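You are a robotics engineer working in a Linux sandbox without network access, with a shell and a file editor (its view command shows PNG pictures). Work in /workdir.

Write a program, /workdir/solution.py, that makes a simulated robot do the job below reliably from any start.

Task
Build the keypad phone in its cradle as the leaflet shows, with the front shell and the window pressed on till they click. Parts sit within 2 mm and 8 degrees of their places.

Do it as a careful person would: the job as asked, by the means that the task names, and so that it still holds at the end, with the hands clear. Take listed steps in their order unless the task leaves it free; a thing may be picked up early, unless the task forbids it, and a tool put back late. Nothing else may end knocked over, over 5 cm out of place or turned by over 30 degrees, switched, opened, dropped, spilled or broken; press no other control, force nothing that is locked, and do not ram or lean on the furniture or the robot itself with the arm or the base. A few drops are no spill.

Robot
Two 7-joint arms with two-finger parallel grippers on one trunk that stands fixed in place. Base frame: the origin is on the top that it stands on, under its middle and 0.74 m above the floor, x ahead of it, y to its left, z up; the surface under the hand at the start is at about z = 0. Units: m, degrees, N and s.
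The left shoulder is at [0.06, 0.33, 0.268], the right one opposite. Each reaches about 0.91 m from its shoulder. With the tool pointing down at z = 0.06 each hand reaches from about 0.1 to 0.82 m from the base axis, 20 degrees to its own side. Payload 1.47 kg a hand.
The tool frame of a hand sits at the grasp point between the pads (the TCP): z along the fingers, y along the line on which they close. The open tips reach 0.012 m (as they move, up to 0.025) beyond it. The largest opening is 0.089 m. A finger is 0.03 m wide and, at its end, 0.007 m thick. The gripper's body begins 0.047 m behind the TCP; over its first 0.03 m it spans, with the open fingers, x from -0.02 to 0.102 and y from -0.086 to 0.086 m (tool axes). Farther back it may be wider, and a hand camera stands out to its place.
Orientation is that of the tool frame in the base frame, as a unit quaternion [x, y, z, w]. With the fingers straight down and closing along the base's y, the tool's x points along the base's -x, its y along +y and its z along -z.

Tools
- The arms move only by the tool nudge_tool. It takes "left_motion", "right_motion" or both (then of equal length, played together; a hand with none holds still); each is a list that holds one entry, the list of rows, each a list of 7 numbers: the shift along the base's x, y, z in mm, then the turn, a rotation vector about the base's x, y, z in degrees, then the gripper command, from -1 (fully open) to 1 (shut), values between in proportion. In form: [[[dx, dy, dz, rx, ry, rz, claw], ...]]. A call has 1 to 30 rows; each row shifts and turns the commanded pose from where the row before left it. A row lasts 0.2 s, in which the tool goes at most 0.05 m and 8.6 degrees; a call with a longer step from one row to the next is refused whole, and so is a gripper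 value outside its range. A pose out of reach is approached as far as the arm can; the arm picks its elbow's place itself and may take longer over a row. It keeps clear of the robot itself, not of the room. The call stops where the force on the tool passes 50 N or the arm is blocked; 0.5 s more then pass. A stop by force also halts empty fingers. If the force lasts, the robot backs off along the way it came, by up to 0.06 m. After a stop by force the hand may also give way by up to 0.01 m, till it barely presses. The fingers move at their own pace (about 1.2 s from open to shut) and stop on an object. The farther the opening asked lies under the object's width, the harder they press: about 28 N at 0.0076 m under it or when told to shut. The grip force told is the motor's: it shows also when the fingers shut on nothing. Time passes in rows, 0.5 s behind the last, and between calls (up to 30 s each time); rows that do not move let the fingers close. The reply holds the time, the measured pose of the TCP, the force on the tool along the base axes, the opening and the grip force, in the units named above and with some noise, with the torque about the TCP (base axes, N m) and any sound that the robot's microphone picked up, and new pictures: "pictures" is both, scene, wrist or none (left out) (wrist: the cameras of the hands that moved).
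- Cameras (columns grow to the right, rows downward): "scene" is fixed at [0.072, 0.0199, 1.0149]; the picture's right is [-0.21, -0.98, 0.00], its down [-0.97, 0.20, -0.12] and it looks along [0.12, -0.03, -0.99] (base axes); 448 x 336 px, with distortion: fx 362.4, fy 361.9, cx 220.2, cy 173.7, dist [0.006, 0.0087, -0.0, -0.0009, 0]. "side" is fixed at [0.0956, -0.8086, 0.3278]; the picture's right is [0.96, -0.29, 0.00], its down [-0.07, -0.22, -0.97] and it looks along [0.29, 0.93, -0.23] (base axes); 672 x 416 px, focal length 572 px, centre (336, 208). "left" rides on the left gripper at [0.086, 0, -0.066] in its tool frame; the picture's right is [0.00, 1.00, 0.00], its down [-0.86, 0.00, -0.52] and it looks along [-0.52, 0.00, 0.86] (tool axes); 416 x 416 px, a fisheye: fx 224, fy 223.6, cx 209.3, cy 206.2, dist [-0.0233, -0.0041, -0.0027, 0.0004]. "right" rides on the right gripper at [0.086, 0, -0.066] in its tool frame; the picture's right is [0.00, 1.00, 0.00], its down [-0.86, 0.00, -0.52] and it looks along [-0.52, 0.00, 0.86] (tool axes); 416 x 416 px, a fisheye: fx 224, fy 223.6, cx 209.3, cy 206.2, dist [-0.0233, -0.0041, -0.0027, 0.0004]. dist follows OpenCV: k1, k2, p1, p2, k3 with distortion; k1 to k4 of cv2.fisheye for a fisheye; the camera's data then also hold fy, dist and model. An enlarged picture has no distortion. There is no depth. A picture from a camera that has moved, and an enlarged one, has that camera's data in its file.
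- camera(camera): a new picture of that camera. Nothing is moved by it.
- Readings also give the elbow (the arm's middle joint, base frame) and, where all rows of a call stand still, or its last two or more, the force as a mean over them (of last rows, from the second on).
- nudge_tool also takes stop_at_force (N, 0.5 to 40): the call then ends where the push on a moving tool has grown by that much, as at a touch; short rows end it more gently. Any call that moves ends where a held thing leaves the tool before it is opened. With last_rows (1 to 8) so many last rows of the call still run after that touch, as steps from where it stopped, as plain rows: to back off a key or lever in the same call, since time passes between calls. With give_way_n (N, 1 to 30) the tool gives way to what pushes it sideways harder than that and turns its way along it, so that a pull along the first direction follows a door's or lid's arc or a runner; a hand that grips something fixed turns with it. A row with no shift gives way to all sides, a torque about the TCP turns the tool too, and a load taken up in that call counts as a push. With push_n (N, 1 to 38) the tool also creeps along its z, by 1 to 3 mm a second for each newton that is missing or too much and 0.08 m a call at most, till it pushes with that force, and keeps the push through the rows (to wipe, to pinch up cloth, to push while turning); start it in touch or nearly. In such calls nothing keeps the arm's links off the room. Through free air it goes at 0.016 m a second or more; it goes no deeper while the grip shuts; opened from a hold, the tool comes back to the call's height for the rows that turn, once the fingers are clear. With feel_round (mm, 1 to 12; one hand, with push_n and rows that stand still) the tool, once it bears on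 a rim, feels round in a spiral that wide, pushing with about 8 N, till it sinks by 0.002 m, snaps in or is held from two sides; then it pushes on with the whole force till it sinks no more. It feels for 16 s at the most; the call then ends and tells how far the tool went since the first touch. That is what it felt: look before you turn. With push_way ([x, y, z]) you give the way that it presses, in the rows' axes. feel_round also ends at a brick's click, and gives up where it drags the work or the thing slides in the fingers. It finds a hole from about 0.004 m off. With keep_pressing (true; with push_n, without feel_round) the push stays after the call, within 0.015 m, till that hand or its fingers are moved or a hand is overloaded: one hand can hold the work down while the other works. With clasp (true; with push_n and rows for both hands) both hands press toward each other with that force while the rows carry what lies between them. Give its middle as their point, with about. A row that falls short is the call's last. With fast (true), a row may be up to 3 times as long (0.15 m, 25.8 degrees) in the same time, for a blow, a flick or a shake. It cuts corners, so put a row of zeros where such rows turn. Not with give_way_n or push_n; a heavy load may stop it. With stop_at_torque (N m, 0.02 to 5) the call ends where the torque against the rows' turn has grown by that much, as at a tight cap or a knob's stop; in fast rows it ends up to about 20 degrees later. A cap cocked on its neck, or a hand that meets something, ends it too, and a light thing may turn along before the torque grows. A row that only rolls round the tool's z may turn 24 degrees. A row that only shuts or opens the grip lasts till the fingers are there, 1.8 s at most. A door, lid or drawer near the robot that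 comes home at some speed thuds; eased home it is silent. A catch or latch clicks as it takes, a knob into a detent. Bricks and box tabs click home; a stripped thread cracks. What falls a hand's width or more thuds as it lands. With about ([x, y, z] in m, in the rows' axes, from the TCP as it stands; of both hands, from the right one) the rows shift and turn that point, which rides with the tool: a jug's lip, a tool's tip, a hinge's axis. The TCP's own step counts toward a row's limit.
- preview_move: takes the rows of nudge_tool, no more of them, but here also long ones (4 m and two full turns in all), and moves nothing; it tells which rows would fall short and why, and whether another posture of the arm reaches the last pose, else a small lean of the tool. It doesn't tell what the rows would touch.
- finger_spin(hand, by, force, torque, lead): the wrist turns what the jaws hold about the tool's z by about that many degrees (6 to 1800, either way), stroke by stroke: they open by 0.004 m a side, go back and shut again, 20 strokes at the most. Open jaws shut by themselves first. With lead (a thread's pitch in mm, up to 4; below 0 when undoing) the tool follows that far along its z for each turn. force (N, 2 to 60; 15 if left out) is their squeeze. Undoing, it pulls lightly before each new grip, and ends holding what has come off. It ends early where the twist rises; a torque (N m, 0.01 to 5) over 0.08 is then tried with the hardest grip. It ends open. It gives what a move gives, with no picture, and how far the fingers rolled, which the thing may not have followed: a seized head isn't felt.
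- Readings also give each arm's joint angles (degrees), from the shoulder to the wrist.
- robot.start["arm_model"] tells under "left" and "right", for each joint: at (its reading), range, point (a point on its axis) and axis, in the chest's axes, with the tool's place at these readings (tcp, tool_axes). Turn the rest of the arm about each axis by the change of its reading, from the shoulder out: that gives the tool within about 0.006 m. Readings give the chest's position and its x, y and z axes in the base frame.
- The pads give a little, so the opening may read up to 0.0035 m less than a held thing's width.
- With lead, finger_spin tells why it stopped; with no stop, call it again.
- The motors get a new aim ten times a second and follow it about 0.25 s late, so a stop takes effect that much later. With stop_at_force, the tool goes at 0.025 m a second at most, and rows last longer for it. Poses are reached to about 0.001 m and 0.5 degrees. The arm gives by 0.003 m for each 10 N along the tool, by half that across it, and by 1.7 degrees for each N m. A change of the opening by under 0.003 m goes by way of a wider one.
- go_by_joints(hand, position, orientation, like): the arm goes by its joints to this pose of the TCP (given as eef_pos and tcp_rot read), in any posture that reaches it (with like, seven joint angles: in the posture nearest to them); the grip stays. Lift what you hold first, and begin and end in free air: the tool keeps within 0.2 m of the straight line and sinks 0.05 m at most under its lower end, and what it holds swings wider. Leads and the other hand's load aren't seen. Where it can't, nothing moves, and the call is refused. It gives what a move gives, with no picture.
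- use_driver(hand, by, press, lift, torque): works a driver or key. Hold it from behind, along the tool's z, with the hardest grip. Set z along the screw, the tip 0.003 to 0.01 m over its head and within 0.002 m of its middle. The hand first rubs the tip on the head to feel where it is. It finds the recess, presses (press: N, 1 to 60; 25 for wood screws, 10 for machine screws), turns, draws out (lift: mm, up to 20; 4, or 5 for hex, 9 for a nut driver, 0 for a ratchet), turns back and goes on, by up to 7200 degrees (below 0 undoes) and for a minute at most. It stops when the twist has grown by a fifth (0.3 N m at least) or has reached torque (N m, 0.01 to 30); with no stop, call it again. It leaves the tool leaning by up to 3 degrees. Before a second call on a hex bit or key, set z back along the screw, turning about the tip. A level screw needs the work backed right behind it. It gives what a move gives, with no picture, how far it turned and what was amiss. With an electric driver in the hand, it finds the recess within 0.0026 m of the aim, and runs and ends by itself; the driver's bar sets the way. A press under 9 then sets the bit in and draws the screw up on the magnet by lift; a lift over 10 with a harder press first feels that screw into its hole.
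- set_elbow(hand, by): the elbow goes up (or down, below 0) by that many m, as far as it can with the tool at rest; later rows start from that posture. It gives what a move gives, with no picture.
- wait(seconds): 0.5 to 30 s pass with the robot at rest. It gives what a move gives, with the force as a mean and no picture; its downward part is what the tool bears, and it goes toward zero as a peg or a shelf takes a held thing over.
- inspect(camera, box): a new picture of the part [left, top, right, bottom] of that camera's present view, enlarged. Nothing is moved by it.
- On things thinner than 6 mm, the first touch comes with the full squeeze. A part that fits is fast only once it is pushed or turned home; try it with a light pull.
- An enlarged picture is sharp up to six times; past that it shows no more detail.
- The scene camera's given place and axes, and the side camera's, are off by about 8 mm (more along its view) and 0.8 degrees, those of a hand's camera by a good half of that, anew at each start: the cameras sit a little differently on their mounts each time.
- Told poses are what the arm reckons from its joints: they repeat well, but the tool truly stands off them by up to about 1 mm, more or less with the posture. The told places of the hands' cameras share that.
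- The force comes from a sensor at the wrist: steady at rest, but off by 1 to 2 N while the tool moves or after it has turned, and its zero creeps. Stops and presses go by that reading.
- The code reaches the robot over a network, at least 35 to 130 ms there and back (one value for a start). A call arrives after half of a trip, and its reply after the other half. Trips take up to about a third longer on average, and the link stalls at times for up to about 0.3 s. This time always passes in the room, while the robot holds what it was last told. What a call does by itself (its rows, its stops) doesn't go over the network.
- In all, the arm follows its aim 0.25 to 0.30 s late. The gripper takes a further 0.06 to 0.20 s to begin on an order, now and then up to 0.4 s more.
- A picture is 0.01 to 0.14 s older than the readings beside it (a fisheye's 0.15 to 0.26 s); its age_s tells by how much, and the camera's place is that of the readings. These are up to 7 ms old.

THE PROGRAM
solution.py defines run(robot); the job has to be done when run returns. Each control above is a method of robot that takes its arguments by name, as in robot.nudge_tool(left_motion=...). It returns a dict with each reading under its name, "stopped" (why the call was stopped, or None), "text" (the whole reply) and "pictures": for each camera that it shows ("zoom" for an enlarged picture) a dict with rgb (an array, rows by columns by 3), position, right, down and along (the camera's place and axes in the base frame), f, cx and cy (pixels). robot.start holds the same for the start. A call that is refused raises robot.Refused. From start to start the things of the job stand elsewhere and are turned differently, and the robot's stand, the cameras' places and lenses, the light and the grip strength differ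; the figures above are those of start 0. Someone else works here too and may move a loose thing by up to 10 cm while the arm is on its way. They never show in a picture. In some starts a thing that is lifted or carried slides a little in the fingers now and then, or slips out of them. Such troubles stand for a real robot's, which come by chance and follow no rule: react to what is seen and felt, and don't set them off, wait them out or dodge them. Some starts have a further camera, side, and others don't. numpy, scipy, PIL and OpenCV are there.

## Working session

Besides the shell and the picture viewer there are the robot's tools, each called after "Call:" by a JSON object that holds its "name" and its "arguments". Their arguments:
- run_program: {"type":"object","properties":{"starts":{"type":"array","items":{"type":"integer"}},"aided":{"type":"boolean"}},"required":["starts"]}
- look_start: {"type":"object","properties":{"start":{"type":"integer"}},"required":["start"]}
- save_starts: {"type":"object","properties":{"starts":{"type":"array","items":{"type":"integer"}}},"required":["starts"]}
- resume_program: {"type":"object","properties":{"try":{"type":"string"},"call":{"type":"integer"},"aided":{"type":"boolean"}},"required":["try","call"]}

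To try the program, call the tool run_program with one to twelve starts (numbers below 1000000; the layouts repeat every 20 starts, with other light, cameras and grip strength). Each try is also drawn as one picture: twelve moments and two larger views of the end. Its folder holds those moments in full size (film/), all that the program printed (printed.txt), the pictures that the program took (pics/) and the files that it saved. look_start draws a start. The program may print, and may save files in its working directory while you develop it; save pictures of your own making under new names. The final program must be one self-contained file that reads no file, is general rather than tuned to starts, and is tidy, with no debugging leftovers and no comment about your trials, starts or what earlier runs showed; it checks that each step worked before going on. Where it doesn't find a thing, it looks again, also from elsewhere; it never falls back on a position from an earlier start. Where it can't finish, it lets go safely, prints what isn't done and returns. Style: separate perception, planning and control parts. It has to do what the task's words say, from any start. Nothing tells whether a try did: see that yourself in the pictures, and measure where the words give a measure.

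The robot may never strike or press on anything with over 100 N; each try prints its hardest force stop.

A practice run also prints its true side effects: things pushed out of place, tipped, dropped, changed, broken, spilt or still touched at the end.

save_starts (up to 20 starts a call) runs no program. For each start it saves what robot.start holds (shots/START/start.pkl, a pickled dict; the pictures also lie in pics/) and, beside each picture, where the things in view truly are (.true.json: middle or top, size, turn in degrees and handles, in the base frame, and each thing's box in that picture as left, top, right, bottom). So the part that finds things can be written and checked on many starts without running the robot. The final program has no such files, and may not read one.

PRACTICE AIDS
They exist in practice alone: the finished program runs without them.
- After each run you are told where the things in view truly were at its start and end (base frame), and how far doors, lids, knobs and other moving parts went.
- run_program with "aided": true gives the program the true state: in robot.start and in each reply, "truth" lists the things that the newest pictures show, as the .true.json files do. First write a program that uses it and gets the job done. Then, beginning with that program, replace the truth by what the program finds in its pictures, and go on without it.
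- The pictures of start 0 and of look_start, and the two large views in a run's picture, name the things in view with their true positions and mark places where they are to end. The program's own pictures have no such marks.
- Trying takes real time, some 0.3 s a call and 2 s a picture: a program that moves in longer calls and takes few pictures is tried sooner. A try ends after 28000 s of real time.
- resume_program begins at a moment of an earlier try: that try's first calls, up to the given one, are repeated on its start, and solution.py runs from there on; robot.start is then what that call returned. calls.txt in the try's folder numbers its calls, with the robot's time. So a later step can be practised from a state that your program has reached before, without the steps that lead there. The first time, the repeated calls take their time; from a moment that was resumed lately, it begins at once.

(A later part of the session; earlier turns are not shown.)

```bash
cd /workdir && wc -l src/*.py dev/*.py && cat src/00_head.py src/10_geometry.py src/20_models.py
```

```text
    12 src/00_head.py
    78 src/10_geometry.py
   109 src/20_models.py
   130 src/25_catalogue.py
   143 src/30_edges.py
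   199 src/35_search.py
   225 src/50_arms.py
   145 src/55_grasps.py
   185 src/60_hand.py
   224 src/70_bench.py
   279 src/80_builder.py
    36 dev/base.py
     4 dev/build.py
    20 dev/chk.py
     8 dev/ed.py
     5 dev/head.py
    58 dev/kin0.py
    16 dev/layouts.py
    42 dev/lib.py
    80 dev/log.py
    33 dev/m_fit.py
    77 dev/m_parts.py
    42 dev/m_shell.py
    14 dev/m_view.py
    13 dev/mergetruth.py
    16 dev/mont.py
    30 dev/off.py
    19 dev/ortho.py
    31 dev/planall.py
    12 dev/plot.py
    14 dev/remeasure.py
     6 dev/summ.py
    22 dev/t1.py
    27 dev/t2.py
    14 dev/views.py
  2368 total
"""Builds the keypad phone in its cradle, in the order of the leaflet."""

import contextlib
import copy
import functools
import heapq
import itertools
from dataclasses import dataclass

import cv2
import numpy as np
from scipy.spatial.transform import Rotation
# --------------------------------------------------------------------------------------
# Geometry. Lengths are in mm, angles in degrees, poses are 4 x 4 matrices.
# --------------------------------------------------------------------------------------

X, Y, Z = np.eye(3)


def unit(v):
    return v / np.maximum(np.linalg.norm(v, axis=-1, keepdims=True), 1e-12)


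def angle_between(a, b):
    return np.degrees(np.arccos(np.clip(unit(a) @ unit(b), -1, 1)))


def wrap(angle, period=360.0):
    return (angle + period / 2) % period - period / 2


def pose(position=(0, 0, 0), rotvec=(0, 0, 0)):
    T = np.eye(4)
    T[:3, :3] = cv2.Rodrigues(np.radians(np.asarray(rotvec, float)))[0]
    T[:3, 3] = position
    return T


def frame(position, axes):
    return pose(position, Rotation.from_matrix(np.transpose(axes)).as_rotvec(degrees=True))


def turn(axis, angle):
    return pose(rotvec=axis * angle)


def flat(x, y, z, yaw=0.0):
    return pose((x, y, z), Z * yaw)


def moved(T, shift):
    return pose(shift) @ T


def inverse(T):
    return np.linalg.inv(T)


def apply(T, points):
    return np.asarray(points, float) @ T[:3, :3].T + T[:3, 3]


def yaw_of(T):
    return np.degrees(np.arctan2(T[1, 0] - T[0, 1], T[0, 0] + T[1, 1]))


def tilt_of(T):
    return angle_between(T[:3, 2], Z)


def difference(goal, now):
    """The shift and the rotation vector, in base axes, that take `now` to `goal`."""
    rotation = Rotation.from_matrix(goal[:3, :3] @ now[:3, :3].T)
    return np.r_[goal[:3, 3] - now[:3, 3], rotation.as_rotvec(degrees=True)]


def stepped(T, step):
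    """The pose T after a shift and a turn about its own origin, both in base axes."""
    result = pose(rotvec=step[3:]) @ T
    result[:3, 3] = T[:3, 3] + step[:3]
    return result


def grid(centre, half, step):
    """Points of a square about the centre, indexed by their steps along x and y."""
    ticks = np.arange(-round(half / step), round(half / step) + 1) * step
    return np.stack(np.meshgrid(ticks, ticks, indexing="ij"), axis=-1) + np.asarray(centre)[:2]


FINGERS_DOWN = turn(Y, 180)
# --------------------------------------------------------------------------------------
# What the things look like. Each is a set of rounded rectangles in its own frame, whose
# origin is the middle of its underside.
# --------------------------------------------------------------------------------------

# Colour contrasts by which the two sides of an edge differ.
LIGHT, RED, YELLOW, GREEN = unit(np.array([[1, 1, 1], [1, -1, 0], [1, 0, -1], [-1, 1, 0]]))
DARK, ANY = -LIGHT, np.zeros(3)


def red_and_green(image):
    """The image with its reds and greens made to stand out."""
    return image + 4 * (image @ RED)[..., None] * RED


def edge_ways(image):
    """How the image's edges run. This still tells a glossy thing when it mirrors a lamp."""
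    along_x, along_y = np.gradient(image, axis=(0, 1))
    slopes = along_x + 1j * along_y
    ways = np.sum(slopes ** 2, axis=2) / (np.sum(np.abs(slopes) ** 2, axis=2) + 150)
    return np.dstack([ways.real, ways.imag, np.zeros_like(ways.real)])


@dataclass
class Shape:
    """A print, a body or an opening.

    `profile` lists (widening, height) for the rims that may form its outline in a picture,
    the top one first. `cue` is how its inside differs from its outside; with none, its
    outline is not used. `keep` selects the stretches of the outline that exist.
    """
    centre: tuple
    size: tuple
    radius: float
    profile: list
    colour: tuple = None
    cue: np.ndarray = None
    opening: bool = False
    keep: object = None

    def distance(self, points):
        """How far the points lie outside the shape, seen from above."""
        d = np.abs(points[..., :2] - self.centre) - np.array(self.size) / 2 + self.radius
        return np.linalg.norm(np.maximum(d, 0), axis=-1) + np.minimum(d.max(-1), 0) - self.radius

    def outline(self, spacing):
        """Points along the outline and the outward normals there."""
        core = np.array(self.size) / 2 - self.radius
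        points, normals = [], []
        for side in range(4):
            angle = side * np.pi / 2
            normal = np.round([np.cos(angle), np.sin(angle)])
            along = np.array([-normal[1], normal[0]])
            half = core[1 - side % 2] - (0.35 if self.radius < 0.5 else 0)
            count = int(np.ceil(2 * half / spacing))
            for k in range(count):
                points.append(normal * (core + self.radius) + along * half * ((2 * k + 1) / count - 1))
                normals.append(normal)
            count = int(np.ceil(self.radius * np.pi / 2 / spacing)) if self.radius >= 1.4 else 0
            for arc in angle + (np.arange(count) + 0.5) / max(count, 1) * np.pi / 2:
                normals.append(np.array([np.cos(arc), np.sin(arc)]))
                points.append((normal + along) * core + normals[-1] * self.radius)
        points, normals = np.array(points) + self.centre, np.array(normals)
        kept = self.keep(*points.T) if self.keep else slice(None)
        return points[kept], normals[kept]


class Model:
    """A thing's size and looks, with its edges and colours laid out as sample points.

    `solids` is what fingers coming from above can meet of it, where that is not just a box.
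    `features` makes of an image what the thing is best told by.
    """

    def __init__(self, name, size, shapes, symmetry=360, solids=(), features=np.asarray):
        self.name, self.size, self.shapes, self.symmetry = name, np.array(size, float), shapes, symmetry
        self.features = features
        self.radius = np.hypot(*self.size[:2]) / 2
        self.top = Z * self.size[2]
        self.corners = np.array(list(itertools.product((-0.5, 0.5), (-0.5, 0.5), (0, 1)))) * self.size
        self.solids = solids or [Shape((0, 0), size[:2], 1, at(size[2]))]

        rims, normals, cues = [], [], []
        for shape in (s for s in shapes if s.cue is not None):
            points, outward = shape.outline(max(0.5, np.sqrt(self.radius) / 5))
            profile = (shape.profile * 2)[:2]
            rims.append(np.stack([np.c_[points + outward * wider, np.full(len(points), z)]
                                  for wider, z in profile], axis=1))
            sign = -1 if shape.opening else 1
            normals.append(np.c_[sign * outward, np.zeros(len(points))])
            cues.append(np.tile(sign * shape.cue, (len(points), 1)))
        self.rims, self.normals, self.cues = map(np.concatenate, (rims, normals, cues))

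        spots = grid((0, 0), self.radius, self.radius / 20).reshape(-1, 2)
        spots = spots[shapes[0].distance(spots) < 0]
        self.spots, self.tints = np.c_[spots, np.full(len(spots), size[2])], self.paint(spots, self.radius / 20)

    def paint(self, points, blur):
        """The thing's colours at these points of its top."""
        colours = np.zeros((*points.shape[:-1], 3)) + self.shapes[0].colour
        for shape in (s for s in self.shapes if s.colour):
            cover = np.clip(0.5 - shape.distance(points) / blur, 0, 1)[..., None]
            colours += cover * (shape.colour - colours)
        return colours


def at(*heights):
    """The profile of a shape with upright sides."""
    return [(0, z) for z in heights]
```

```bash
cd /workdir && cat src/25_catalogue.py src/30_edges.py
```

```text
CREAM, MAROON, CHARCOAL, GOLD = (165, 160, 147), (100, 45, 56), (48, 46, 45), (180, 138, 48)
TABLE = (100, 110, 111)
GREY_ON_MAROON = unit(np.array([-0.3, 1, 0.3]))

CRADLE_SIZE = (156, 72, 12)
LEAFLET_SIZE, LEAFLET_SLOPE = (323, 420), 55
FLOOR, RIBS, RIM, POSTS, PINS = 1.45, 3.45, 3.95, 7.35, 11.6      # heights in the back shell
POST_PLACES = [(x, y) for x in (-50.3, 50.3) for y in (-16.85, 16.85)]
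SHELL_POCKETS = [((44, -7.5), (13, 6.4)), ((44, 7.5), (9, 9)), ((24, 0), (14, 22)),
                 ((-49.5, 0), (7, 22)), ((-15, 0), (53, 34))]
BOARD_POCKETS = [((48.7, 0), (6, 14)), ((21.55, 0), (41, 35)), ((-25, 0), (43, 37))]


def ribs(pockets, wider, profile, cue):
    """The ribs round pockets; those of the long pockets leave the middle of each side open."""
    return [Shape(centre, np.add(size, wider), 0, profile, cue=cue,
                  keep=(lambda x, y, middle=centre[0]: abs(x - middle) > 14) if size[0] > 30 else None)
            for centre, size in pockets]


def walls(centre, inside, thickness, height):
    """Four straight walls round a rectangle."""
    outside = np.add(inside, 2 * thickness)
    return [Shape(centre + side * axis * (outside - thickness) / 2, np.where(axis, thickness, outside), 0, at(height))
            for axis in np.eye(2) for side in (-1, 1)]


BACK_SHELL = Model("back shell", (112, 47, RIM), [
    Shape((0, 0), (150, 66), 2, at(0), CREAM),
    Shape((0, 0), (112.3, 47.15), 6.2, at(RIM), MAROON, RED),
    Shape((0, 0), (109.6, 44.45), 4.9, at(RIM), cue=-RED),
    *ribs(SHELL_POCKETS, 3.3, at(RIBS), GREY_ON_MAROON),
    *[Shape(place, (4.7, 4.7), 2.35, at(POSTS), cue=LIGHT) for place in POST_PLACES]],
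    solids=[Shape((0, 0), CRADLE_SIZE[:2], 1, at(0)), Shape((0, 0), (112, 47), 6, at(FLOOR)),
            *walls((0, 0), (109.6, 44.4), 5.5, RIM),
            *[wall for centre, size in SHELL_POCKETS for wall in walls(centre, size, 1.65, RIBS)],
            *[Shape(place, (4.7, 4.7), 2.35, at(POSTS + 1)) for place in POST_PLACES],
            *[Shape(place, (2.6, 2.6), 1.3, at(PINS)) for place in POST_PLACES if place[1] > 0]])

SHELL_OUTLINE = Model("back shell", BACK_SHELL.size, BACK_SHELL.shapes[:2])

MOTOR = Model("vibration motor", (13, 6.4, 5), [
    Shape((0, 0), (13, 6.4), 1.2, at(5, 0), (35, 65, 105), -X),
    Shape((0, 0), (6.95, 3.55), 0, at(5), (140, 140, 132), X)], symmetry=180)

CAMERA = Model("camera module", (9, 9, 5), [
    Shape((0, 0), (9, 9), 1.2, at(5), (120, 118, 112)),
    Shape((0, 0), (8, 8), 0.6, at(5), (160, 96, 32), YELLOW),
    Shape((0, 0), (4.05, 4.05), 0, at(5), CHARCOAL, -X)], symmetry=90)

LOUDSPEAKER = Model("loudspeaker", (14, 22, 5), [
    Shape((0, 0), (14.05, 22.05), 2.2, at(4.7, 0), CHARCOAL, DARK),
    Shape((0, 0), (9.65, 16.8), 4.3, at(5), (145, 141, 133), LIGHT),
    Shape((0, 0), (5.75, 11.6), 2.8, at(5), (97, 95, 91), DARK)], symmetry=180)

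ANTENNA = Model("antenna block", (7, 22, 5), [
    Shape((0, 0), (6.9, 21.9), 1.2, at(5), (165, 160, 147), LIGHT),
    *[Shape((0, 4 * k), (5, 1.6), 0, at(5), GOLD, YELLOW) for k in range(-2, 3)]], symmetry=180)

BATTERY = Model("battery", (53, 34, 5), [
    Shape((0, 0), (52.8, 33.8), 1.6, at(5), (160, 157, 147), LIGHT),
    Shape((-11, 10.5), (24, 4.5), 0, at(5), (100, 104, 108)),
    Shape((-7.5, 0), (31, 3), 0, at(5), (110, 108, 102)),
    Shape((22.4, 0), (6.8, 32.7), 0, at(5), (35, 35, 35), DARK),
    *[Shape((23.2, -4.5 * k), (4.5, 3.2), 0, at(5), (150, 118, 45), X) for k in range(3)]])

MAIN_BOARD = Model("main board", (106, 42, 1), [
    Shape((0, 0), (106, 41.9), 0, at(1, 0), (48, 80, 56), DARK),
    *[Shape((-41.6 + 7 * i, 11.5 * j), (4.6, 4.6), 2.3, at(1.1), GOLD, X) for i in range(5) for j in (-1, 0, 1)],
    *ribs(BOARD_POCKETS, 2.7, at(2.5, 1), X),
    *[Shape((x, 16.85), (3.2, 3.2), 1.6, at(1), cue=-GREEN) for x in (-50.25, 50.25)]],
    solids=[Shape((0, 0), (106, 42), 0, at(1)), Shape((0, 0), (106, 40), 0, at(2.5))])

EARPIECE = Model("earpiece", (6, 14, 4), [
    Shape((0, 0), (6, 14.05), 1.55, at(4, 0), (160, 118, 38), YELLOW),
    Shape((0, 0), (2.7, 9.15), 0, at(4), CHARCOAL, -X)], symmetry=180)

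DISPLAY = Model("display", (41, 35, 4), [
    Shape((0, 0), (48, 42), 0, at(0), TABLE),
    Shape((0, 0), (40.7, 34.85), 0, at(4), (180, 176, 166), LIGHT),
    Shape((2, 0), (34.55, 31.55), 0, at(4), (40, 47, 50), DARK),
    Shape((-18.3, 0), (3.6, 21), 0, at(4), (185, 115, 30), -Z)], features=edge_ways)

KEY_MAT = Model("key mat", (39, 33, 7), [
    Shape((0, 0), (55, 49), 3, at(0), (125, 125, 118)),
    Shape((0, 0), (43, 37), 3, at(2), (100, 98, 92)),
    Shape((0, 0), (39, 33), 2.1, at(7, 2.15), (75, 73, 70), DARK),
    Shape((12.7, 0), (11.85, 11), 0, at(7), (150, 144, 132), LIGHT),
    Shape((12.7, 0), (5.25, 5.25), 0, at(7), (62, 60, 57), DARK),
    Shape((9.4, 11.15), (5.55, 9.4), 0, at(7), (80, 142, 84), Y),
    Shape((9.4, -11.15), (5.55, 9.4), 0, at(7), (155, 58, 50), X)],
    solids=[Shape((0, 0), (43, 37), 3, at(2)), Shape((0, 0), (39, 33), 2, at(7))], features=red_and_green)

FRONT_SHELL = Model("front shell", (112, 47, 10.2), [
    Shape((0, 0), (128, 63), 14, at(0), (125, 125, 118)),
    Shape((0, 0), (112, 46.85), 6.3, at(10.2, 0), (52, 49, 47), DARK),
    Shape((-25, 0), (40.9, 34.8), 0, at(10.2, 8.9), (95, 92, 84), ANY, opening=True),
    Shape((23.3, 0), (35.7, 32), 0, at(10.2, 8.9), (92, 89, 82), ANY, opening=True),
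    Shape((22.1, 0), (47.15, 41.15), 0, at(11.5, 10.2), cue=RED),
    Shape((49.9, 0), (1.9, 12.3), 0, at(10.2), (160, 157, 150), LIGHT)],
    solids=[Shape((0, 0), (112, 47), 6, at(10.2)), Shape((22.1, 0), (47.2, 41.2), 0, at(11.5))])

WINDOW = Model("display window", (44, 38, 2), [
    Shape((0, 0), (51, 45), 3, at(0), TABLE),
    Shape((0, 0), (44.1, 38.1), 3, at(2), (170, 167, 160), ANY),
    Shape((0, 0), (39.15, 33.15), 0, at(2), (98, 104, 99), ANY)], symmetry=180, features=edge_ways)

PARTS_BOARDS = [Model("parts board", (170, length, 5), [
    Shape((0, 0), (200, length + 30), 6, at(0), TABLE),
    Shape((0, 0), (170, length), 6, at(5), CREAM, YELLOW)], symmetry=180) for length in (170, 190)]

# The blocks on which the flat parts are laid out.
STANDS = {model: Model("stand", (*model.size[:2] - 14, 12), [Shape((0, 0), model.size[:2] - 14, 0, at(12), TABLE, ANY)])
          for model in (MAIN_BOARD, DISPLAY, KEY_MAT, WINDOW)}

# The leaflet's steps in their order: each part, what it goes onto, and its place there.
SEATS = {MOTOR: (BACK_SHELL, (44, -7.5, FLOOR)),
         CAMERA: (BACK_SHELL, (44, 7.5, FLOOR)),
         LOUDSPEAKER: (BACK_SHELL, (24, 0, FLOOR)),
         ANTENNA: (BACK_SHELL, (-49.5, 0, FLOOR)),
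         BATTERY: (BACK_SHELL, (-15, 0, FLOOR)),
         MAIN_BOARD: (BACK_SHELL, (0, 0, POSTS)),
         EARPIECE: (MAIN_BOARD, (48.7, 0, 1)),
         DISPLAY: (MAIN_BOARD, (21.55, 0, 1)),
         KEY_MAT: (MAIN_BOARD, (-25, 0, 1)),
         FRONT_SHELL: (BACK_SHELL, (0, 0, RIM)),
         WINDOW: (FRONT_SHELL, (22.1, 0, 10.8))}
CLICKING = (FRONT_SHELL, WINDOW)
# --------------------------------------------------------------------------------------
# Perception: pictures, and fitting a model's edges to them
# --------------------------------------------------------------------------------------

class View:
    """A picture without distortion of what lies within `radius` of `target`, and the camera's pose."""

    def __init__(self, picture, camera, target, radius):
        self.rgb = cv2.GaussianBlur(picture["rgb"].astype(np.float32), (0, 0), 0.7)
        self.focal = picture["f"]
        self.centre = np.array([picture["cx"], picture["cy"]])
        self.camera, self.target, self.radius = camera, target, radius
        self.visible = np.pad(np.ones(np.array(self.rgb.shape[:2]) - 6, np.uint8), 3)

    def hide(self, corners):
        """Leaves out of the picture what lies behind the convex body with these corners."""
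        cv2.fillConvexPoly(self.visible, cv2.convexHull(self.project(corners).astype(np.int32)), 0)

    def project(self, points):
        local = (points - self.camera[:3, 3]) @ self.camera[:3, :3]
        return local[..., :2] / np.maximum(local[..., 2:], 1.0) * self.focal + self.centre

    def contains(self, pixels):
        index = np.clip(pixels + 0.5, 0, np.array(self.visible.shape[::-1]) - 1).astype(int)
        return self.visible[index[..., 1], index[..., 0]] > 0

    def colours(self, pixels):
        """The colours at a two-dimensional array of pixels."""
        return cv2.remap(self.rgb, pixels.astype(np.float32), None, cv2.INTER_LINEAR,
                         borderMode=cv2.BORDER_REPLICATE)

    def pixel_size(self, point):
        return max((point - self.camera[:3, 3]) @ self.camera[:3, 2], 1.0) / self.focal


def fisheye_box(lens, points):
    """The box of a hand camera's picture whose enlargement shows the points, given in the camera's frame."""
    slopes = points[:, :2] / points[:, 2:]
    half = max(np.ptp(slopes, axis=0).max() / 2, 0.16)
    corners = (slopes.min(axis=0) + slopes.max(axis=0)) / 2 + half * np.array([(-1, -1), (-1, 1), (1, -1), (1, 1)])
    angle = np.arctan(np.linalg.norm(corners, axis=1, keepdims=True))
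    bent = angle * np.polyval([*lens["dist"][::-1], 1], angle ** 2)
    pixels = unit(corners) * bent * lens["f"] + (lens["cx"], lens["cy"])
    box = np.clip(np.sort(pixels, axis=0)[1:3], [[0], [50]], len(lens["rgb"]) - np.array([[50], [0]]))
    return box.round().astype(int).ravel().tolist()


class Edges:
    """Where a picture shows the edges of a model, within `reach` of where a pose puts them."""

    def __init__(self, view, model, T, reach):
        rims = view.project(apply(T, model.rims))
        top = model.rims[:, 0]
        along = unit(view.project(apply(T, top + 0.1 * np.cross(Z, model.normals))) - rims[:, 0])
        outward = view.project(apply(T, top + 0.1 * model.normals)) - rims[:, 0]
        normals = along[:, ::-1] * [1, -1]
        normals *= np.sign(np.sum(normals * outward, axis=1))[:, None]
        index = np.arange(len(rims))
        outermost = np.argmax(np.sum(rims * normals[:, None], axis=2), axis=1)
        pixels = rims[index, outermost]

        self.scale = view.pixel_size(T[:3, 3])
        span = max(reach / self.scale, 2.0)
        offsets = np.arange(-np.ceil(span) - 2, np.ceil(span) + 2.1, 0.5)
        profile = view.colours(pixels[:, None] + offsets[:, None] * normals[:, None])
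        slope, offsets = profile[:, :-4] - profile[:, 4:], offsets[2:-2]
        contrast = np.where(model.cues.any(axis=1)[:, None],
                            np.einsum("nsc,nc->ns", slope, model.cues), np.linalg.norm(slope, axis=2))
        before, here, after = contrast[:, :-2], contrast[:, 1:-1], contrast[:, 2:]
        offsets = offsets[1:-1]
        peaks = here * ((here >= before) & (here > after))
        best = index, np.argmax(peaks * np.exp(-(offsets / span) ** 2), axis=1)
        bend = np.minimum(before[best] - 2 * here[best] + after[best], -1e-6)
        offset = offsets[best[1]] + 0.25 * (before[best] - after[best]) / bend

        self.in_view = view.contains(pixels)
        self.found = found = self.in_view & (peaks[best] > 4)
        self.view, self.points, self.normals = view, model.rims[index, outermost][found], normals[found]
        self.pixels = (pixels + offset[:, None] * normals)[found]
        self.weights = np.minimum(peaks[best][found] / 20, 1.0)

    def misses(self, T):
        """How far, in pixels, each edge at the pose T lies from where it was found."""
        return np.sum((self.view.project(apply(T, self.points)) - self.pixels) * self.normals, axis=1)


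def robust_solve(misses, start, spread, weights, tolerance):
    """The parameters that make `misses` small, ignoring misses well above `tolerance`.

    Each parameter is expected within its `spread` of zero; one with no spread is fixed.
    """
    x, free = np.array(start, float), np.flatnonzero(spread)
    stiffness = 1 / np.asarray(spread, float)[free] ** 2
    for _ in range(5):
        miss = misses(x)
        jacobian = np.array([misses(x + 0.01 * np.eye(len(x))[k]) - miss for k in free]) / 0.01
        weighted = jacobian * weights / (1 + (miss / tolerance) ** 2) ** 2
        x[free] -= np.linalg.solve(weighted @ jacobian.T + np.diag(stiffness),
                                   weighted @ miss + stiffness * x[free])
    return x


def narrowing(reach):
    """Ever shorter search distances, down to a quarter of a millimetre."""
    return np.geomspace(reach, 0.25, 3 + int(np.log2(max(reach, 0.25) / 0.25)))


def tolerances(edges, reach):
    return np.concatenate([np.full(len(e.weights), max(1.0, 1.2 * reach / e.scale)) for e in edges])


SLIDING = (20, 20, 0, 0, 0, 20)
LEVEL = (20, 20, 20, 0, 0, 20)
FREE = (20, 20, 20, 20, 20, 20)


def fit(views, model, guess, spread=SLIDING, reach=1.5):
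    """The pose near `guess` at which the model's edges lie on those in the pictures.

    `spread` tells how far it may shift along and turn about its own axes.
    """
    def varied(x):
        return guess @ pose(model.top + x[:3], x[3:]) @ pose(-model.top)

    x = np.zeros(6)
    for distance in narrowing(reach):
        edges = [Edges(view, model, varied(x), distance) for view in views]
        x = robust_solve(lambda p: np.concatenate([e.misses(varied(p)) for e in edges]), x, spread,
                         np.concatenate([e.weights for e in edges]), tolerances(edges, distance))
    return varied(x)


def edge_support(views, model, T):
    """The share of the model's edges that the pictures show where the pose T puts them."""
    edges = [Edges(view, model, T, 0.6) for view in views]
    hits = sum(np.sum(np.abs(e.misses(T)) < max(0.8, 0.2 / e.scale)) for e in edges)
    return hits / max(sum(e.in_view.sum() for e in edges), 0.3 * len(model.rims))


def best_fit(views, model, guesses, spread=SLIDING, reach=1.5):
    """The best of the fits from several guesses, and its edge support."""
    fits = [fit(views, model, guess, spread, reach) for guess in guesses]
    return max(((T, edge_support(views, model, T)) for T in fits), key=lambda result: result[1])
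```

```bash
cd /workdir && cat src/35_search.py src/50_arms.py
```

```text
# --------------------------------------------------------------------------------------
# Perception: finding things by their colours, and measuring where they are
# --------------------------------------------------------------------------------------

def on_plane(view, plane, points):
    """What the picture shows at a grid of places on a plane, and where it shows anything."""
    pixels = view.project(apply(plane, np.dstack([points, np.zeros(points.shape[:2])])))
    return view.colours(pixels), view.contains(pixels)


@functools.cache
def templates(model, step):
    """(yaw, pattern, mask) for each way in which the model may be turned."""
    outline = model.shapes[0]
    places = grid((0, 0), np.hypot(*outline.size) / 2, step)
    result = []
    for yaw in np.arange(0, model.symmetry, 12 if model.radius < 15 else 6):
        points = places @ turn(Z, yaw)[:2, :2]
        mask = outline.distance(points) < 0
        colours = model.features(model.paint(points, 2 * step))
        result.append((yaw, np.float32((colours - colours[mask].mean()) * mask[..., None]), np.float32(mask)))
    return result


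def search(view, model, centre, half, count=1, lean=0 * Z):
    """The poses within `half` of the centre that look most like the model, as (likeness, pose).

    They are level, or all lean by the rotation vector given.
    """
    step = max(0.45 if half < 30 else 0.75, model.radius / 24)
    patterns = templates(model, step)
    border = len(patterns[0][2]) // 2
    plane, points = pose(centre + model.top, lean), grid((0, 0), half + border * step, step)
    image, seen = on_plane(view, plane, points)
    image = np.float32(model.features(image))
    image[~seen] = image.mean()
    total, squares = image.sum(axis=2), np.square(image).sum(axis=2)
    scores = []
    for _, pattern, mask in patterns:
        variance = (cv2.matchTemplate(squares, mask, cv2.TM_CCORR)
                    - cv2.matchTemplate(total, mask, cv2.TM_CCORR) ** 2 / (3 * mask.sum()))
        contrast = np.linalg.norm(pattern)
        scores.append(cv2.matchTemplate(image, pattern / contrast, cv2.TM_CCORR)
                      / np.sqrt(np.maximum(variance, (0.55 * contrast) ** 2)))
    turns, points = np.argmax(scores, axis=0), points[border:-border, border:-border]
    return [(score, plane @ flat(*points[peak], -model.size[2], patterns[turns[peak]][0]))
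            for score, peak in peaks_of(np.max(scores, axis=0), points, model.radius, count)]


def peaks_of(scores, points, apart, count):
    """The highest scores on a grid of points, some way apart from each other, with their indices."""
    for _ in range(count):
        peak = np.unravel_index(np.argmax(scores), scores.shape)
        yield scores[peak], peak
        scores = np.where(np.linalg.norm(points - points[peak], axis=2) < apart, -1, scores)


def sightings(view, model):
    """Poses at which the view may show the model, as (score from 0 to 1, pose)."""
    found = []
    for score, rough in search(view, model, view.target, view.radius - 5, 4):
        if score > 0.3:
            T = fit([view], model, rough, (20, 20, 4, 0, 0, 20), 1 + model.radius / 15)
            level = flat(*T[:2, 3], np.clip(T[2, 3], 0, 12), yaw_of(T)) if model.radius > 15 else rough
            found.append(((score + edge_support([view], model, T)) / 2, level))
    return found


def specks(view):
    """Places where anything small stands out from plain ground, scored like doubtful sightings."""
    points = grid(view.target, view.radius + 10, 1.0)
    image, seen = on_plane(view, pose(Z * view.target[2]), points)
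    image = cv2.GaussianBlur(image, (0, 0), 1.5)
    steps = [np.round(16 * turn(Z, yaw)[0, :2]).astype(int) for yaw in range(0, 360, 30)]
    differences = np.sort([np.linalg.norm(image - np.roll(image, step, (0, 1)), axis=2) for step in steps], axis=0)
    contrast = cv2.blur(differences[1], (3, 3)) * cv2.erode(np.uint8(seen), np.ones((33, 33)), borderValue=0)
    return [(0.52 + score / 1000, flat(*points[peak], view.target[2]))
            for score, peak in peaks_of(contrast, points, 16, 8) if score > 20]


def two_toned(view):
    """The view with all that has the table's hue made plain, and all else made cream."""
    hue = view.rgb / (view.rgb.sum(axis=2, keepdims=True) + 1)
    warmth = hue @ YELLOW
    table = np.median(hue[warmth <= np.percentile(warmth, 40)], axis=0)
    result = copy.copy(view)
    result.rgb = np.float32(np.where(np.linalg.norm(hue - table, axis=2, keepdims=True) < 0.018, TABLE, CREAM))
    return result


def likeness(view, model, T):
    """How well, from -1 to 1, the picture's colours agree with those of the model at the pose T."""
    pixels = view.project(apply(T, model.spots))
    seen = view.contains(pixels)
    if seen.mean() < 0.3:
        return 0.0
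    return np.corrcoef(view.colours(pixels[None])[0, seen].ravel(), model.tints[seen].ravel())[0, 1]


def at_height(view, model, T, height):
    """The pose at the given height that looks like the pose T in the view."""
    ray = view.camera[:3, 3] - apply(T, model.top)
    return moved(T, ray / ray[2] * (height - T[2, 3]))


def levelled(model, T):
    """The level pose with the middle of the thing's top where it is at T."""
    return flat(*(apply(T, model.top) - model.top), yaw_of(T))


def glimpses(view, model, near):
    """How a thing near a place may lie, to judge by one close view, as (likeness, pose), the likeliest first."""
    found = search(view, model, near, 14)
    if found[0][0] < 0.8 and model.radius < 15:
        for tilt, yaw in itertools.product((25, 45), range(0, 360, 30)):
            lean = tilt * turn(Z, yaw)[0, :3]
            if angle_between(pose(rotvec=lean)[:3, 2], view.camera[:3, 3] - near) < 65:
                found += [(score - tilt / 900, T) for score, T in search(view, model, near, 18, lean=lean)]
    return sorted(found, key=lambda glimpse: -glimpse[0])[:8]


def measure(views, model, roughs):
    """The pose of a thing that looks like one of the rough poses in the first view, and its edge support."""
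    def guess(rough, height, yaw, lean=0 * Z):
        return at_height(views[0], model, rough, height) @ turn(Z, yaw) @ pose(model.top, lean) @ pose(-model.top)

    def looks(T):
        return np.mean([likeness(view, model, T) for view in views])

    def refined(guesses, spread):
        T = fit(views, model, best_fit(views, model, guesses, spread, 1.2 + model.radius / 25)[0], FREE, 1)
        return T, np.mean([best_fit([view], model, [T], (0.2, 0.2, 0, 0, 0, 0), 0.4)[1] for view in views])

    yaws, upright = range(0, model.symmetry, 180), levelled(model, roughs[0])
    level = refined([guess(upright, height, yaw) for height in range(0, 30, 3) for yaw in yaws], LEVEL)
    if level[1] > 0.85:
        return level
    kinds = [(upright, yaw, axis * tilt) for yaw in yaws for axis in (X, Y, -X, -Y) for tilt in (7, 15, 30, 45)]
    kinds += [(rough, 0) for rough in roughs]
    guesses = [max((guess(rough, height, *turns) for height in range(28)), key=looks) for rough, *turns in kinds]
    leaning = refined(sorted(guesses, key=looks)[-6:], FREE)
    return leaning if leaning[1] > level[1] + 0.05 else level


def leaflet_in(view, shell):
    """The pose of the middle of the leaflet's lower edge, with x up its slope and z out of its face."""
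    width = LEAFLET_SIZE[1]
    edge = np.array([(0, y, 0) for y in np.linspace(-0.48, 0.48, 24) * width]
                    + [(x, side * width / 2, 0) for side in (-1, 1) for x in np.linspace(10, 130, 8)])
    inward = np.repeat([X, Y, -Y], (24, 8, 8), axis=0)
    paper = unit(np.subtract(CREAM, TABLE)) + 2 * YELLOW
    feet = grid(shell[:2, 3] + (240, 0), 260, 4).reshape(-1, 2)
    feet = np.c_[feet, np.zeros(len(feet))][np.abs(feet[:, 0] - shell[0, 3] - 240) < 130]
    found = []
    for yaw in np.arange(-15, 15.1, 1.5):
        slope = turn(Z, yaw) @ turn(Y, -LEAFLET_SLOPE)
        inside, outside = (view.project(feet[:, None] + apply(slope, edge + by * inward)) for by in (3, -4))
        contrast = np.clip((view.colours(inside) - view.colours(outside)) @ paper, 0, 70)
        scores = np.mean(contrast * view.contains(inside) * view.contains(outside), axis=1)
        found.append((scores.max(), moved(slope, feet[np.argmax(scores)])))
    return max(found, key=lambda result: result[0])


def fit_shell(view, near):
    """The back shell's pose in one view of it, turned like the pose `near`."""
    T = flat(*search(view, BACK_SHELL, near[:3, 3], 25)[0][1][:3, 3], yaw_of(near))
    return fit([view], BACK_SHELL, fit([view], SHELL_OUTLINE, T, LEVEL, 5), LEVEL, 0.6)


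def calibrate(views, tools, mount, shell):
    """The camera's true place on the tool, and the back shell's pose, from views of it all round."""
    def varied(x):
        return stepped(mount, x[:6]), stepped(shell, x[6:])

    def aim_cameras(x):
        camera_on_tool, T = varied(x)
        for view, tool in zip(views, tools):
            view.camera = tool @ camera_on_tool
        return T

    def mark_misses(x):
        corners = apply(aim_cameras(x), BACK_SHELL.corners)
        return np.concatenate([view.project(corners) - mark for view, mark in zip(views, marks)]).ravel()

    def edge_misses(x):
        T = aim_cameras(x)
        return np.concatenate([e.misses(T) for e in edges])

    x, spread = np.zeros(12), (10, 10, 0, 1, 1, 1, 20, 20, 20, 0.2, 0.2, 10)
    for _ in range(3):
        T = aim_cameras(x)
        marks = [view.project(apply(fit_shell(view, T), BACK_SHELL.corners)) for view in views]
        for tolerance in (100, 20, 5):
            x = robust_solve(mark_misses, x, spread, 0.02, tolerance)
    for distance in narrowing(0.8):
        T = aim_cameras(x)
        edges = [Edges(view, BACK_SHELL, T, distance) for view in views]
        x = robust_solve(edge_misses, x, spread, np.concatenate([e.weights for e in edges]), tolerances(edges, distance))
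    return *varied(x), edge_support(views, BACK_SHELL, aim_cameras(x))
# --------------------------------------------------------------------------------------
# Planning: postures and ways of the arms
# --------------------------------------------------------------------------------------

WRIST_TO_TOOL = 247
CAMERA_ON_TOOL = (86, 0, -66)
FULL_OPENING = 88.9
FINGER_WIDTH = 30
SWIVEL = 30                     # of the upper arm, which takes the elbow forward on a reach across the trunk
LOWEST_TRAVEL = 58              # of the tool; the fingertips then clear all that lies about


def tip_reach(opening):
    """How far the fingertips reach beyond the tool's origin; they open along an arc."""
    return np.interp(opening, (0, 5.9, 17.8, 36, 52.8, 70.7, 88.9), (24.35, 24.75, 24.95, 24.4, 22.2, 18.2, 12.3))


def hovering(goal):
    """The pose straight above the goal at which the hand can travel."""
    return moved(goal, Z * max(LOWEST_TRAVEL + 5 - goal[2, 3], 16))


def hand_spheres(opening):
    """Spheres (x, y, z, radius) that hold the fingers, the gripper, its camera and the wrist."""
    fingers = [(0, side * (opening / 2 + out), z, radius) for side in (-1, 1)
               for out, z, radius in ((0, 10, 17), (10, -25, 22), (12, -65, 32))]
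    return np.array(fingers + [(86, 0, -72, 24), (55, 0, -95, 20), (-8, 0, -105, 50),
                               (0, 0, -160, 45), (0, 0, -205, 48), (0, 0, -250, 55)], float)


def hand_outlines(opening):
    """The corners of boxes that hold what the hand's camera sees of the hand itself."""
    tip, gap = tip_reach(opening), opening / 2
    boxes = [((-20, 22), (-60, 60), (-80, -45))]
    for side in (-1, 1):
        boxes += [((-15.5, 15.5), (side * (gap - 0.7), side * (gap + 8)), (tip - 65, tip + 0.5)),
                  ((-9, 9), (side * gap, side * (gap + 14)), (tip - 65, tip - 8)),
                  ((-15.5, 15.5), (side * gap, side * (gap + 40)), (-70, tip - 42))]
    return [np.array(list(itertools.product(*box))) for box in boxes]


class Arm:
    """The kinematics of an arm."""

    def __init__(self, model, chest):
        self.readings = np.array(model["at"], float)
        self.low, self.high = np.array(model["range"], float).T + [[4], [-4]]
        self.low[5], self.high[5] = 10, 135          # the wrist neither straight nor folded up
        self.points = apply(chest, 1000 * np.array(model["point"]))
        self.axes = unit(np.array(model["axis"], float)) @ chest[:3, :3].T
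        self.tool = chest @ frame(1000 * np.array(model["tcp"]), model["tool_axes"])
        self.shoulder = self.points[0]

    def placed(self, joints):
        """The joints' axes, a point on each, and the tool's pose."""
        T, axes, points = np.eye(4), [], []
        for axis, point, angle in zip(self.axes, self.points, joints - self.readings):
            step = turn(axis, angle)
            step[:3, 3] = point - step[:3, :3] @ point
            T = T @ step
            axes.append(T[:3, :3] @ axis)
            points.append(apply(T, point))
        return np.array(axes), np.array(points), T @ self.tool

    def joints_for(self, goal, swivel=0):
        """The joint angles that put the tool at the pose, or None. With no swivel the elbow points straight up."""
        x, y, _ = apply(goal, -WRIST_TO_TOOL * Z) - self.shoulder
        sense, azimuth = np.sign(self.axes[0, 2]), np.degrees(np.arctan2(y, x))
        roll = sense * (azimuth - yaw_of(goal @ FINGERS_DOWN)) - 180
        joints, free = np.array([sense * azimuth - swivel, 0, swivel, 125, 0, 55, roll]), [0, 1, 3, 4, 5, 6]
        for _ in range(25):
            axes, points, tool = self.placed(joints)
            error = difference(goal, tool) * (1, 1, 1, 5, 5, 5)
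            if np.linalg.norm(error) < 0.2:
                joints[6] = wrap(joints[6])
                return joints if np.all((joints > self.low) & (joints < self.high)) else None
            jacobian = np.c_[np.radians(np.cross(axes, tool[:3, 3] - points)), 5 * axes][free]
            step = np.linalg.solve(jacobian @ jacobian.T + 0.05 * np.eye(6), jacobian @ error)
            joints[free] += step * min(1, 25 / np.abs(step).max())
        return None

    def spheres(self, joints, opening):
        """Spheres that hold the upper arm and forearm, spheres that hold the hand, and the tool's pose."""
        axes, points, tool = self.placed(joints)
        elbow, wrist = points[3], points[4]
        crook = wrist + axes[4] * ((elbow - wrist) @ axes[4])
        links = np.vstack([np.linspace(points[1], points[2], 5), elbow, np.linspace(crook, wrist, 6)])
        hand = hand_spheres(opening)
        hand[:, :3] = apply(tool, hand[:, :3])
        return np.c_[links, (100, 95, 85, 85, 85, 95, 70, 70, 70, 70, 66, 62)], hand, tool


def prism_distance(points, centre, size, radius, bottom, top):
    sideways = Shape(centre, size, radius, []).distance(points)
    upward = np.maximum(bottom - points[:, 2], points[:, 2] - top)
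    return np.hypot(np.maximum(sideways, 0), np.maximum(upward, 0))


def sphere_gap(some, others):
    return np.min(np.linalg.norm(some[:, None, :3] - others[:, :3], axis=2) - some[:, None, 3] - others[:, 3])


class Room:
    """What an arm has to keep clear of: the robot's own stand, the other arm and the leaflet."""

    CAMERA_STAND = [((0, 0), (110, 110), 55, 0, 80), ((-25, 0), (210, 56), 5, 82, 114),
                    ((-25, 0), (70, 40), 20, 110, 250), ((-90, 0), (130, 40), 20, 250, 700)]

    def __init__(self, arms):
        self.arms, self.leaflet = arms, None
        self.shunned = []           # (arm, pose) of moves that failed
        self.fixtures = self.CAMERA_STAND + [(arm.shoulder[:2], (width, width), width / 2, 0, top)
                                             for arm in arms for width, top in ((130, 14), (104, 330))]
        self.parked = {arm: np.concatenate(arm.spheres(arm.joints_for(self.parking(arm)), 40)[:2]) for arm in arms}

    @staticmethod
    def parking(arm):
        """A pose high before the arm's own shoulder, out of the other arm's way."""
        x, y, z = arm.shoulder
        return flat(x + 200, y, z + 250, -90 * np.sign(y)) @ FINGERS_DOWN

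    def leaflet_distance(self, points):
        """How far the points are from the leaflet and its stand, or from where it may be until it is found."""
        if self.leaflet is None:
            return np.maximum(380 - points[:, 0], points[:, 2] - 270)
        local = apply(inverse(self.leaflet), points)
        beyond = np.c_[local[:, 2], np.abs(local[:, 1]) - LEAFLET_SIZE[1] / 2, local[:, 0] - LEAFLET_SIZE[0]]
        return np.linalg.norm(np.maximum(beyond, 0), axis=1) - 4

    def distance(self, points):
        """How far the points are from all that stands still."""
        return np.min([self.leaflet_distance(points), *(prism_distance(points, *f) for f in self.fixtures)], axis=0)

    def clearance(self, arm, joints, opening, lowest=-np.inf):
        """How far the arm is from touching anything in this posture, if it keeps its elbow in and its tool up."""
        links, hand, tool = arm.spheres(joints, opening)
        outward = links[:, 1] * np.sign(arm.shoulder[1])
        if tool[2, 3] < lowest or outward.max() > max(outward[0] + 95, outward[-1]):
            return -np.inf
        moving = np.r_[links[4:], hand]
        other = next(spheres for owner, spheres in self.parked.items() if owner is not arm)
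        return min(np.min(self.distance(moving[:, :3]) - moving[:, 3]), sphere_gap(moving, other),
                   sphere_gap(hand, links[:3]), np.min(hand[6:, 2] - hand[6:, 3]) - 20)

    def posture(self, arm, goal, opening):
        """Joint angles at which the arm reaches the pose and touches nothing, or None."""
        if any(who is arm and np.all(np.abs(difference(T, goal)) < (12, 12, 12, 6, 6, 12)) for who, T in self.shunned):
            return None
        x, y, _ = apply(goal, -WRIST_TO_TOOL * Z)
        is_round_the_trunk = x < 120 and y * np.sign(arm.shoulder[1]) < -60
        for swivel in (SWIVEL, 0) if is_round_the_trunk else (0,):
            joints = arm.joints_for(goal, swivel)
            if joints is not None and self.clearance(arm, joints, opening) > 4:
                return joints
        return None

    def route(self, arm, joints, goal, opening, trail):
        """The lowest clear way to the goal, as (pose, joint angles) of each stop, or None.

        It may lead back along the trail of stops by which the arm came.
        """
        start, last = arm.placed(joints)[2], self.posture(arm, goal, opening)
        if last is None:
            return None
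        stops = [(start, joints), (goal, last), *trail]
        low, high = sorted((start[2, 3], goal[2, 3]))
        tight_start = np.clip(self.clearance(arm, joints, opening) - 2, -15, 0)

        def passable(a, b):
            first, second = stops[a][1], stops[b][1]
            way = np.linspace(first, second, 3 + int(np.max(np.abs(second - first) / (2, 2, 2, 2, 4, 4, 10))))
            return all(self.clearance(arm, between, opening, min(LOWEST_TRAVEL, low - 2)) > (a == 0) * tight_start
                       for between in way[1:-1])

        def effort(a, b):
            return np.linalg.norm(stops[a][1] - stops[b][1]) + 20 + 2 * max(stops[b][0][2, 3] - high, 0)

        if passable(0, 1):
            return [stops[1]]
        detours = self.detours(arm, start, arm.placed((joints + last) / 2)[2], goal)
        stops += [(T, between) for T in detours if (between := self.posture(arm, T, opening)) is not None]
        frontier, reached = [(0, 0, [0])], set()
        while frontier:
            _, spent, way = heapq.heappop(frontier)
            if way[-1] in reached or len(way) > 1 and not passable(*way[-2:]):
                continue
            if way[-1] == 1:
                return [stops[k] for k in way[1:]]
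            reached.add(way[-1])
            for k in set(range(len(stops))) - reached:
                further = spent + effort(way[-1], k)
                heapq.heappush(frontier, (further + (k != 1) * effort(k, 1), further, way + [k]))
        return None

    @staticmethod
    def detours(arm, start, halfway, goal):
        """Poses to go by: round the ends, halfway, and in the free middle of the table."""
        level = max((start[2, 3] + goal[2, 3]) / 2, LOWEST_TRAVEL + 15)
        for lift in (0, 30, 120, 260):
            yield moved(halfway, Z * (level + lift - halfway[2, 3]))
            for end in (start, goal):
                for way in (Z, -end[:3, 2], unit((290, 0, end[2, 3] + 20) - end[:3, 3])):
                    yield moved(end, way * (lift + 15))
                for y in (0, 0.6 * arm.shoulder[1]):
                    yield flat(290, y, level + lift, yaw_of(end @ FINGERS_DOWN)) @ FINGERS_DOWN

    def viewpoint(self, arm, now, target, opening, earlier=(), distance=65, slant=0):
        """A clear pose, turned much like `now`, from which the hand's camera sees the target.

        It looks from about `slant` degrees off straight above, and from another side than
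        the `earlier` views did.
        """
        choices = []
        places = [(115, 0), (85, 0), (45, 0), (0, 0), (95, 65), (95, -65)]
        for yaw, pitch, (ahead, aside), farther in itertools.product(
                range(-180, 180, 30), (0, -15, 20, 40), places, (0, 45, 130)):
            T = (flat(*target, yaw_of(now @ FINGERS_DOWN) + yaw) @ FINGERS_DOWN @ turn(Y, pitch)
                 @ pose((-ahead, aside, -distance - farther)))
            ray = unit(apply(T, CAMERA_ON_TOOL) - target)
            apart = min([40, *(angle_between(ray, view.camera[:3, 3] - target) for view in earlier)])
            off_slant = abs(angle_between(ray, Z) * np.sign(ray[:2] @ T[:2, 0]) - slant)
            if T[2, 3] > LOWEST_TRAVEL and apart > 20:
                choices.append((abs(yaw) / 6 + abs(pitch) + abs(aside) / 5 + farther / 2 + off_slant - 2 * apart, T))
        choices.sort(key=lambda choice: choice[0])
        return next((T for _, T in choices if self.posture(arm, T, opening) is not None), None)
```

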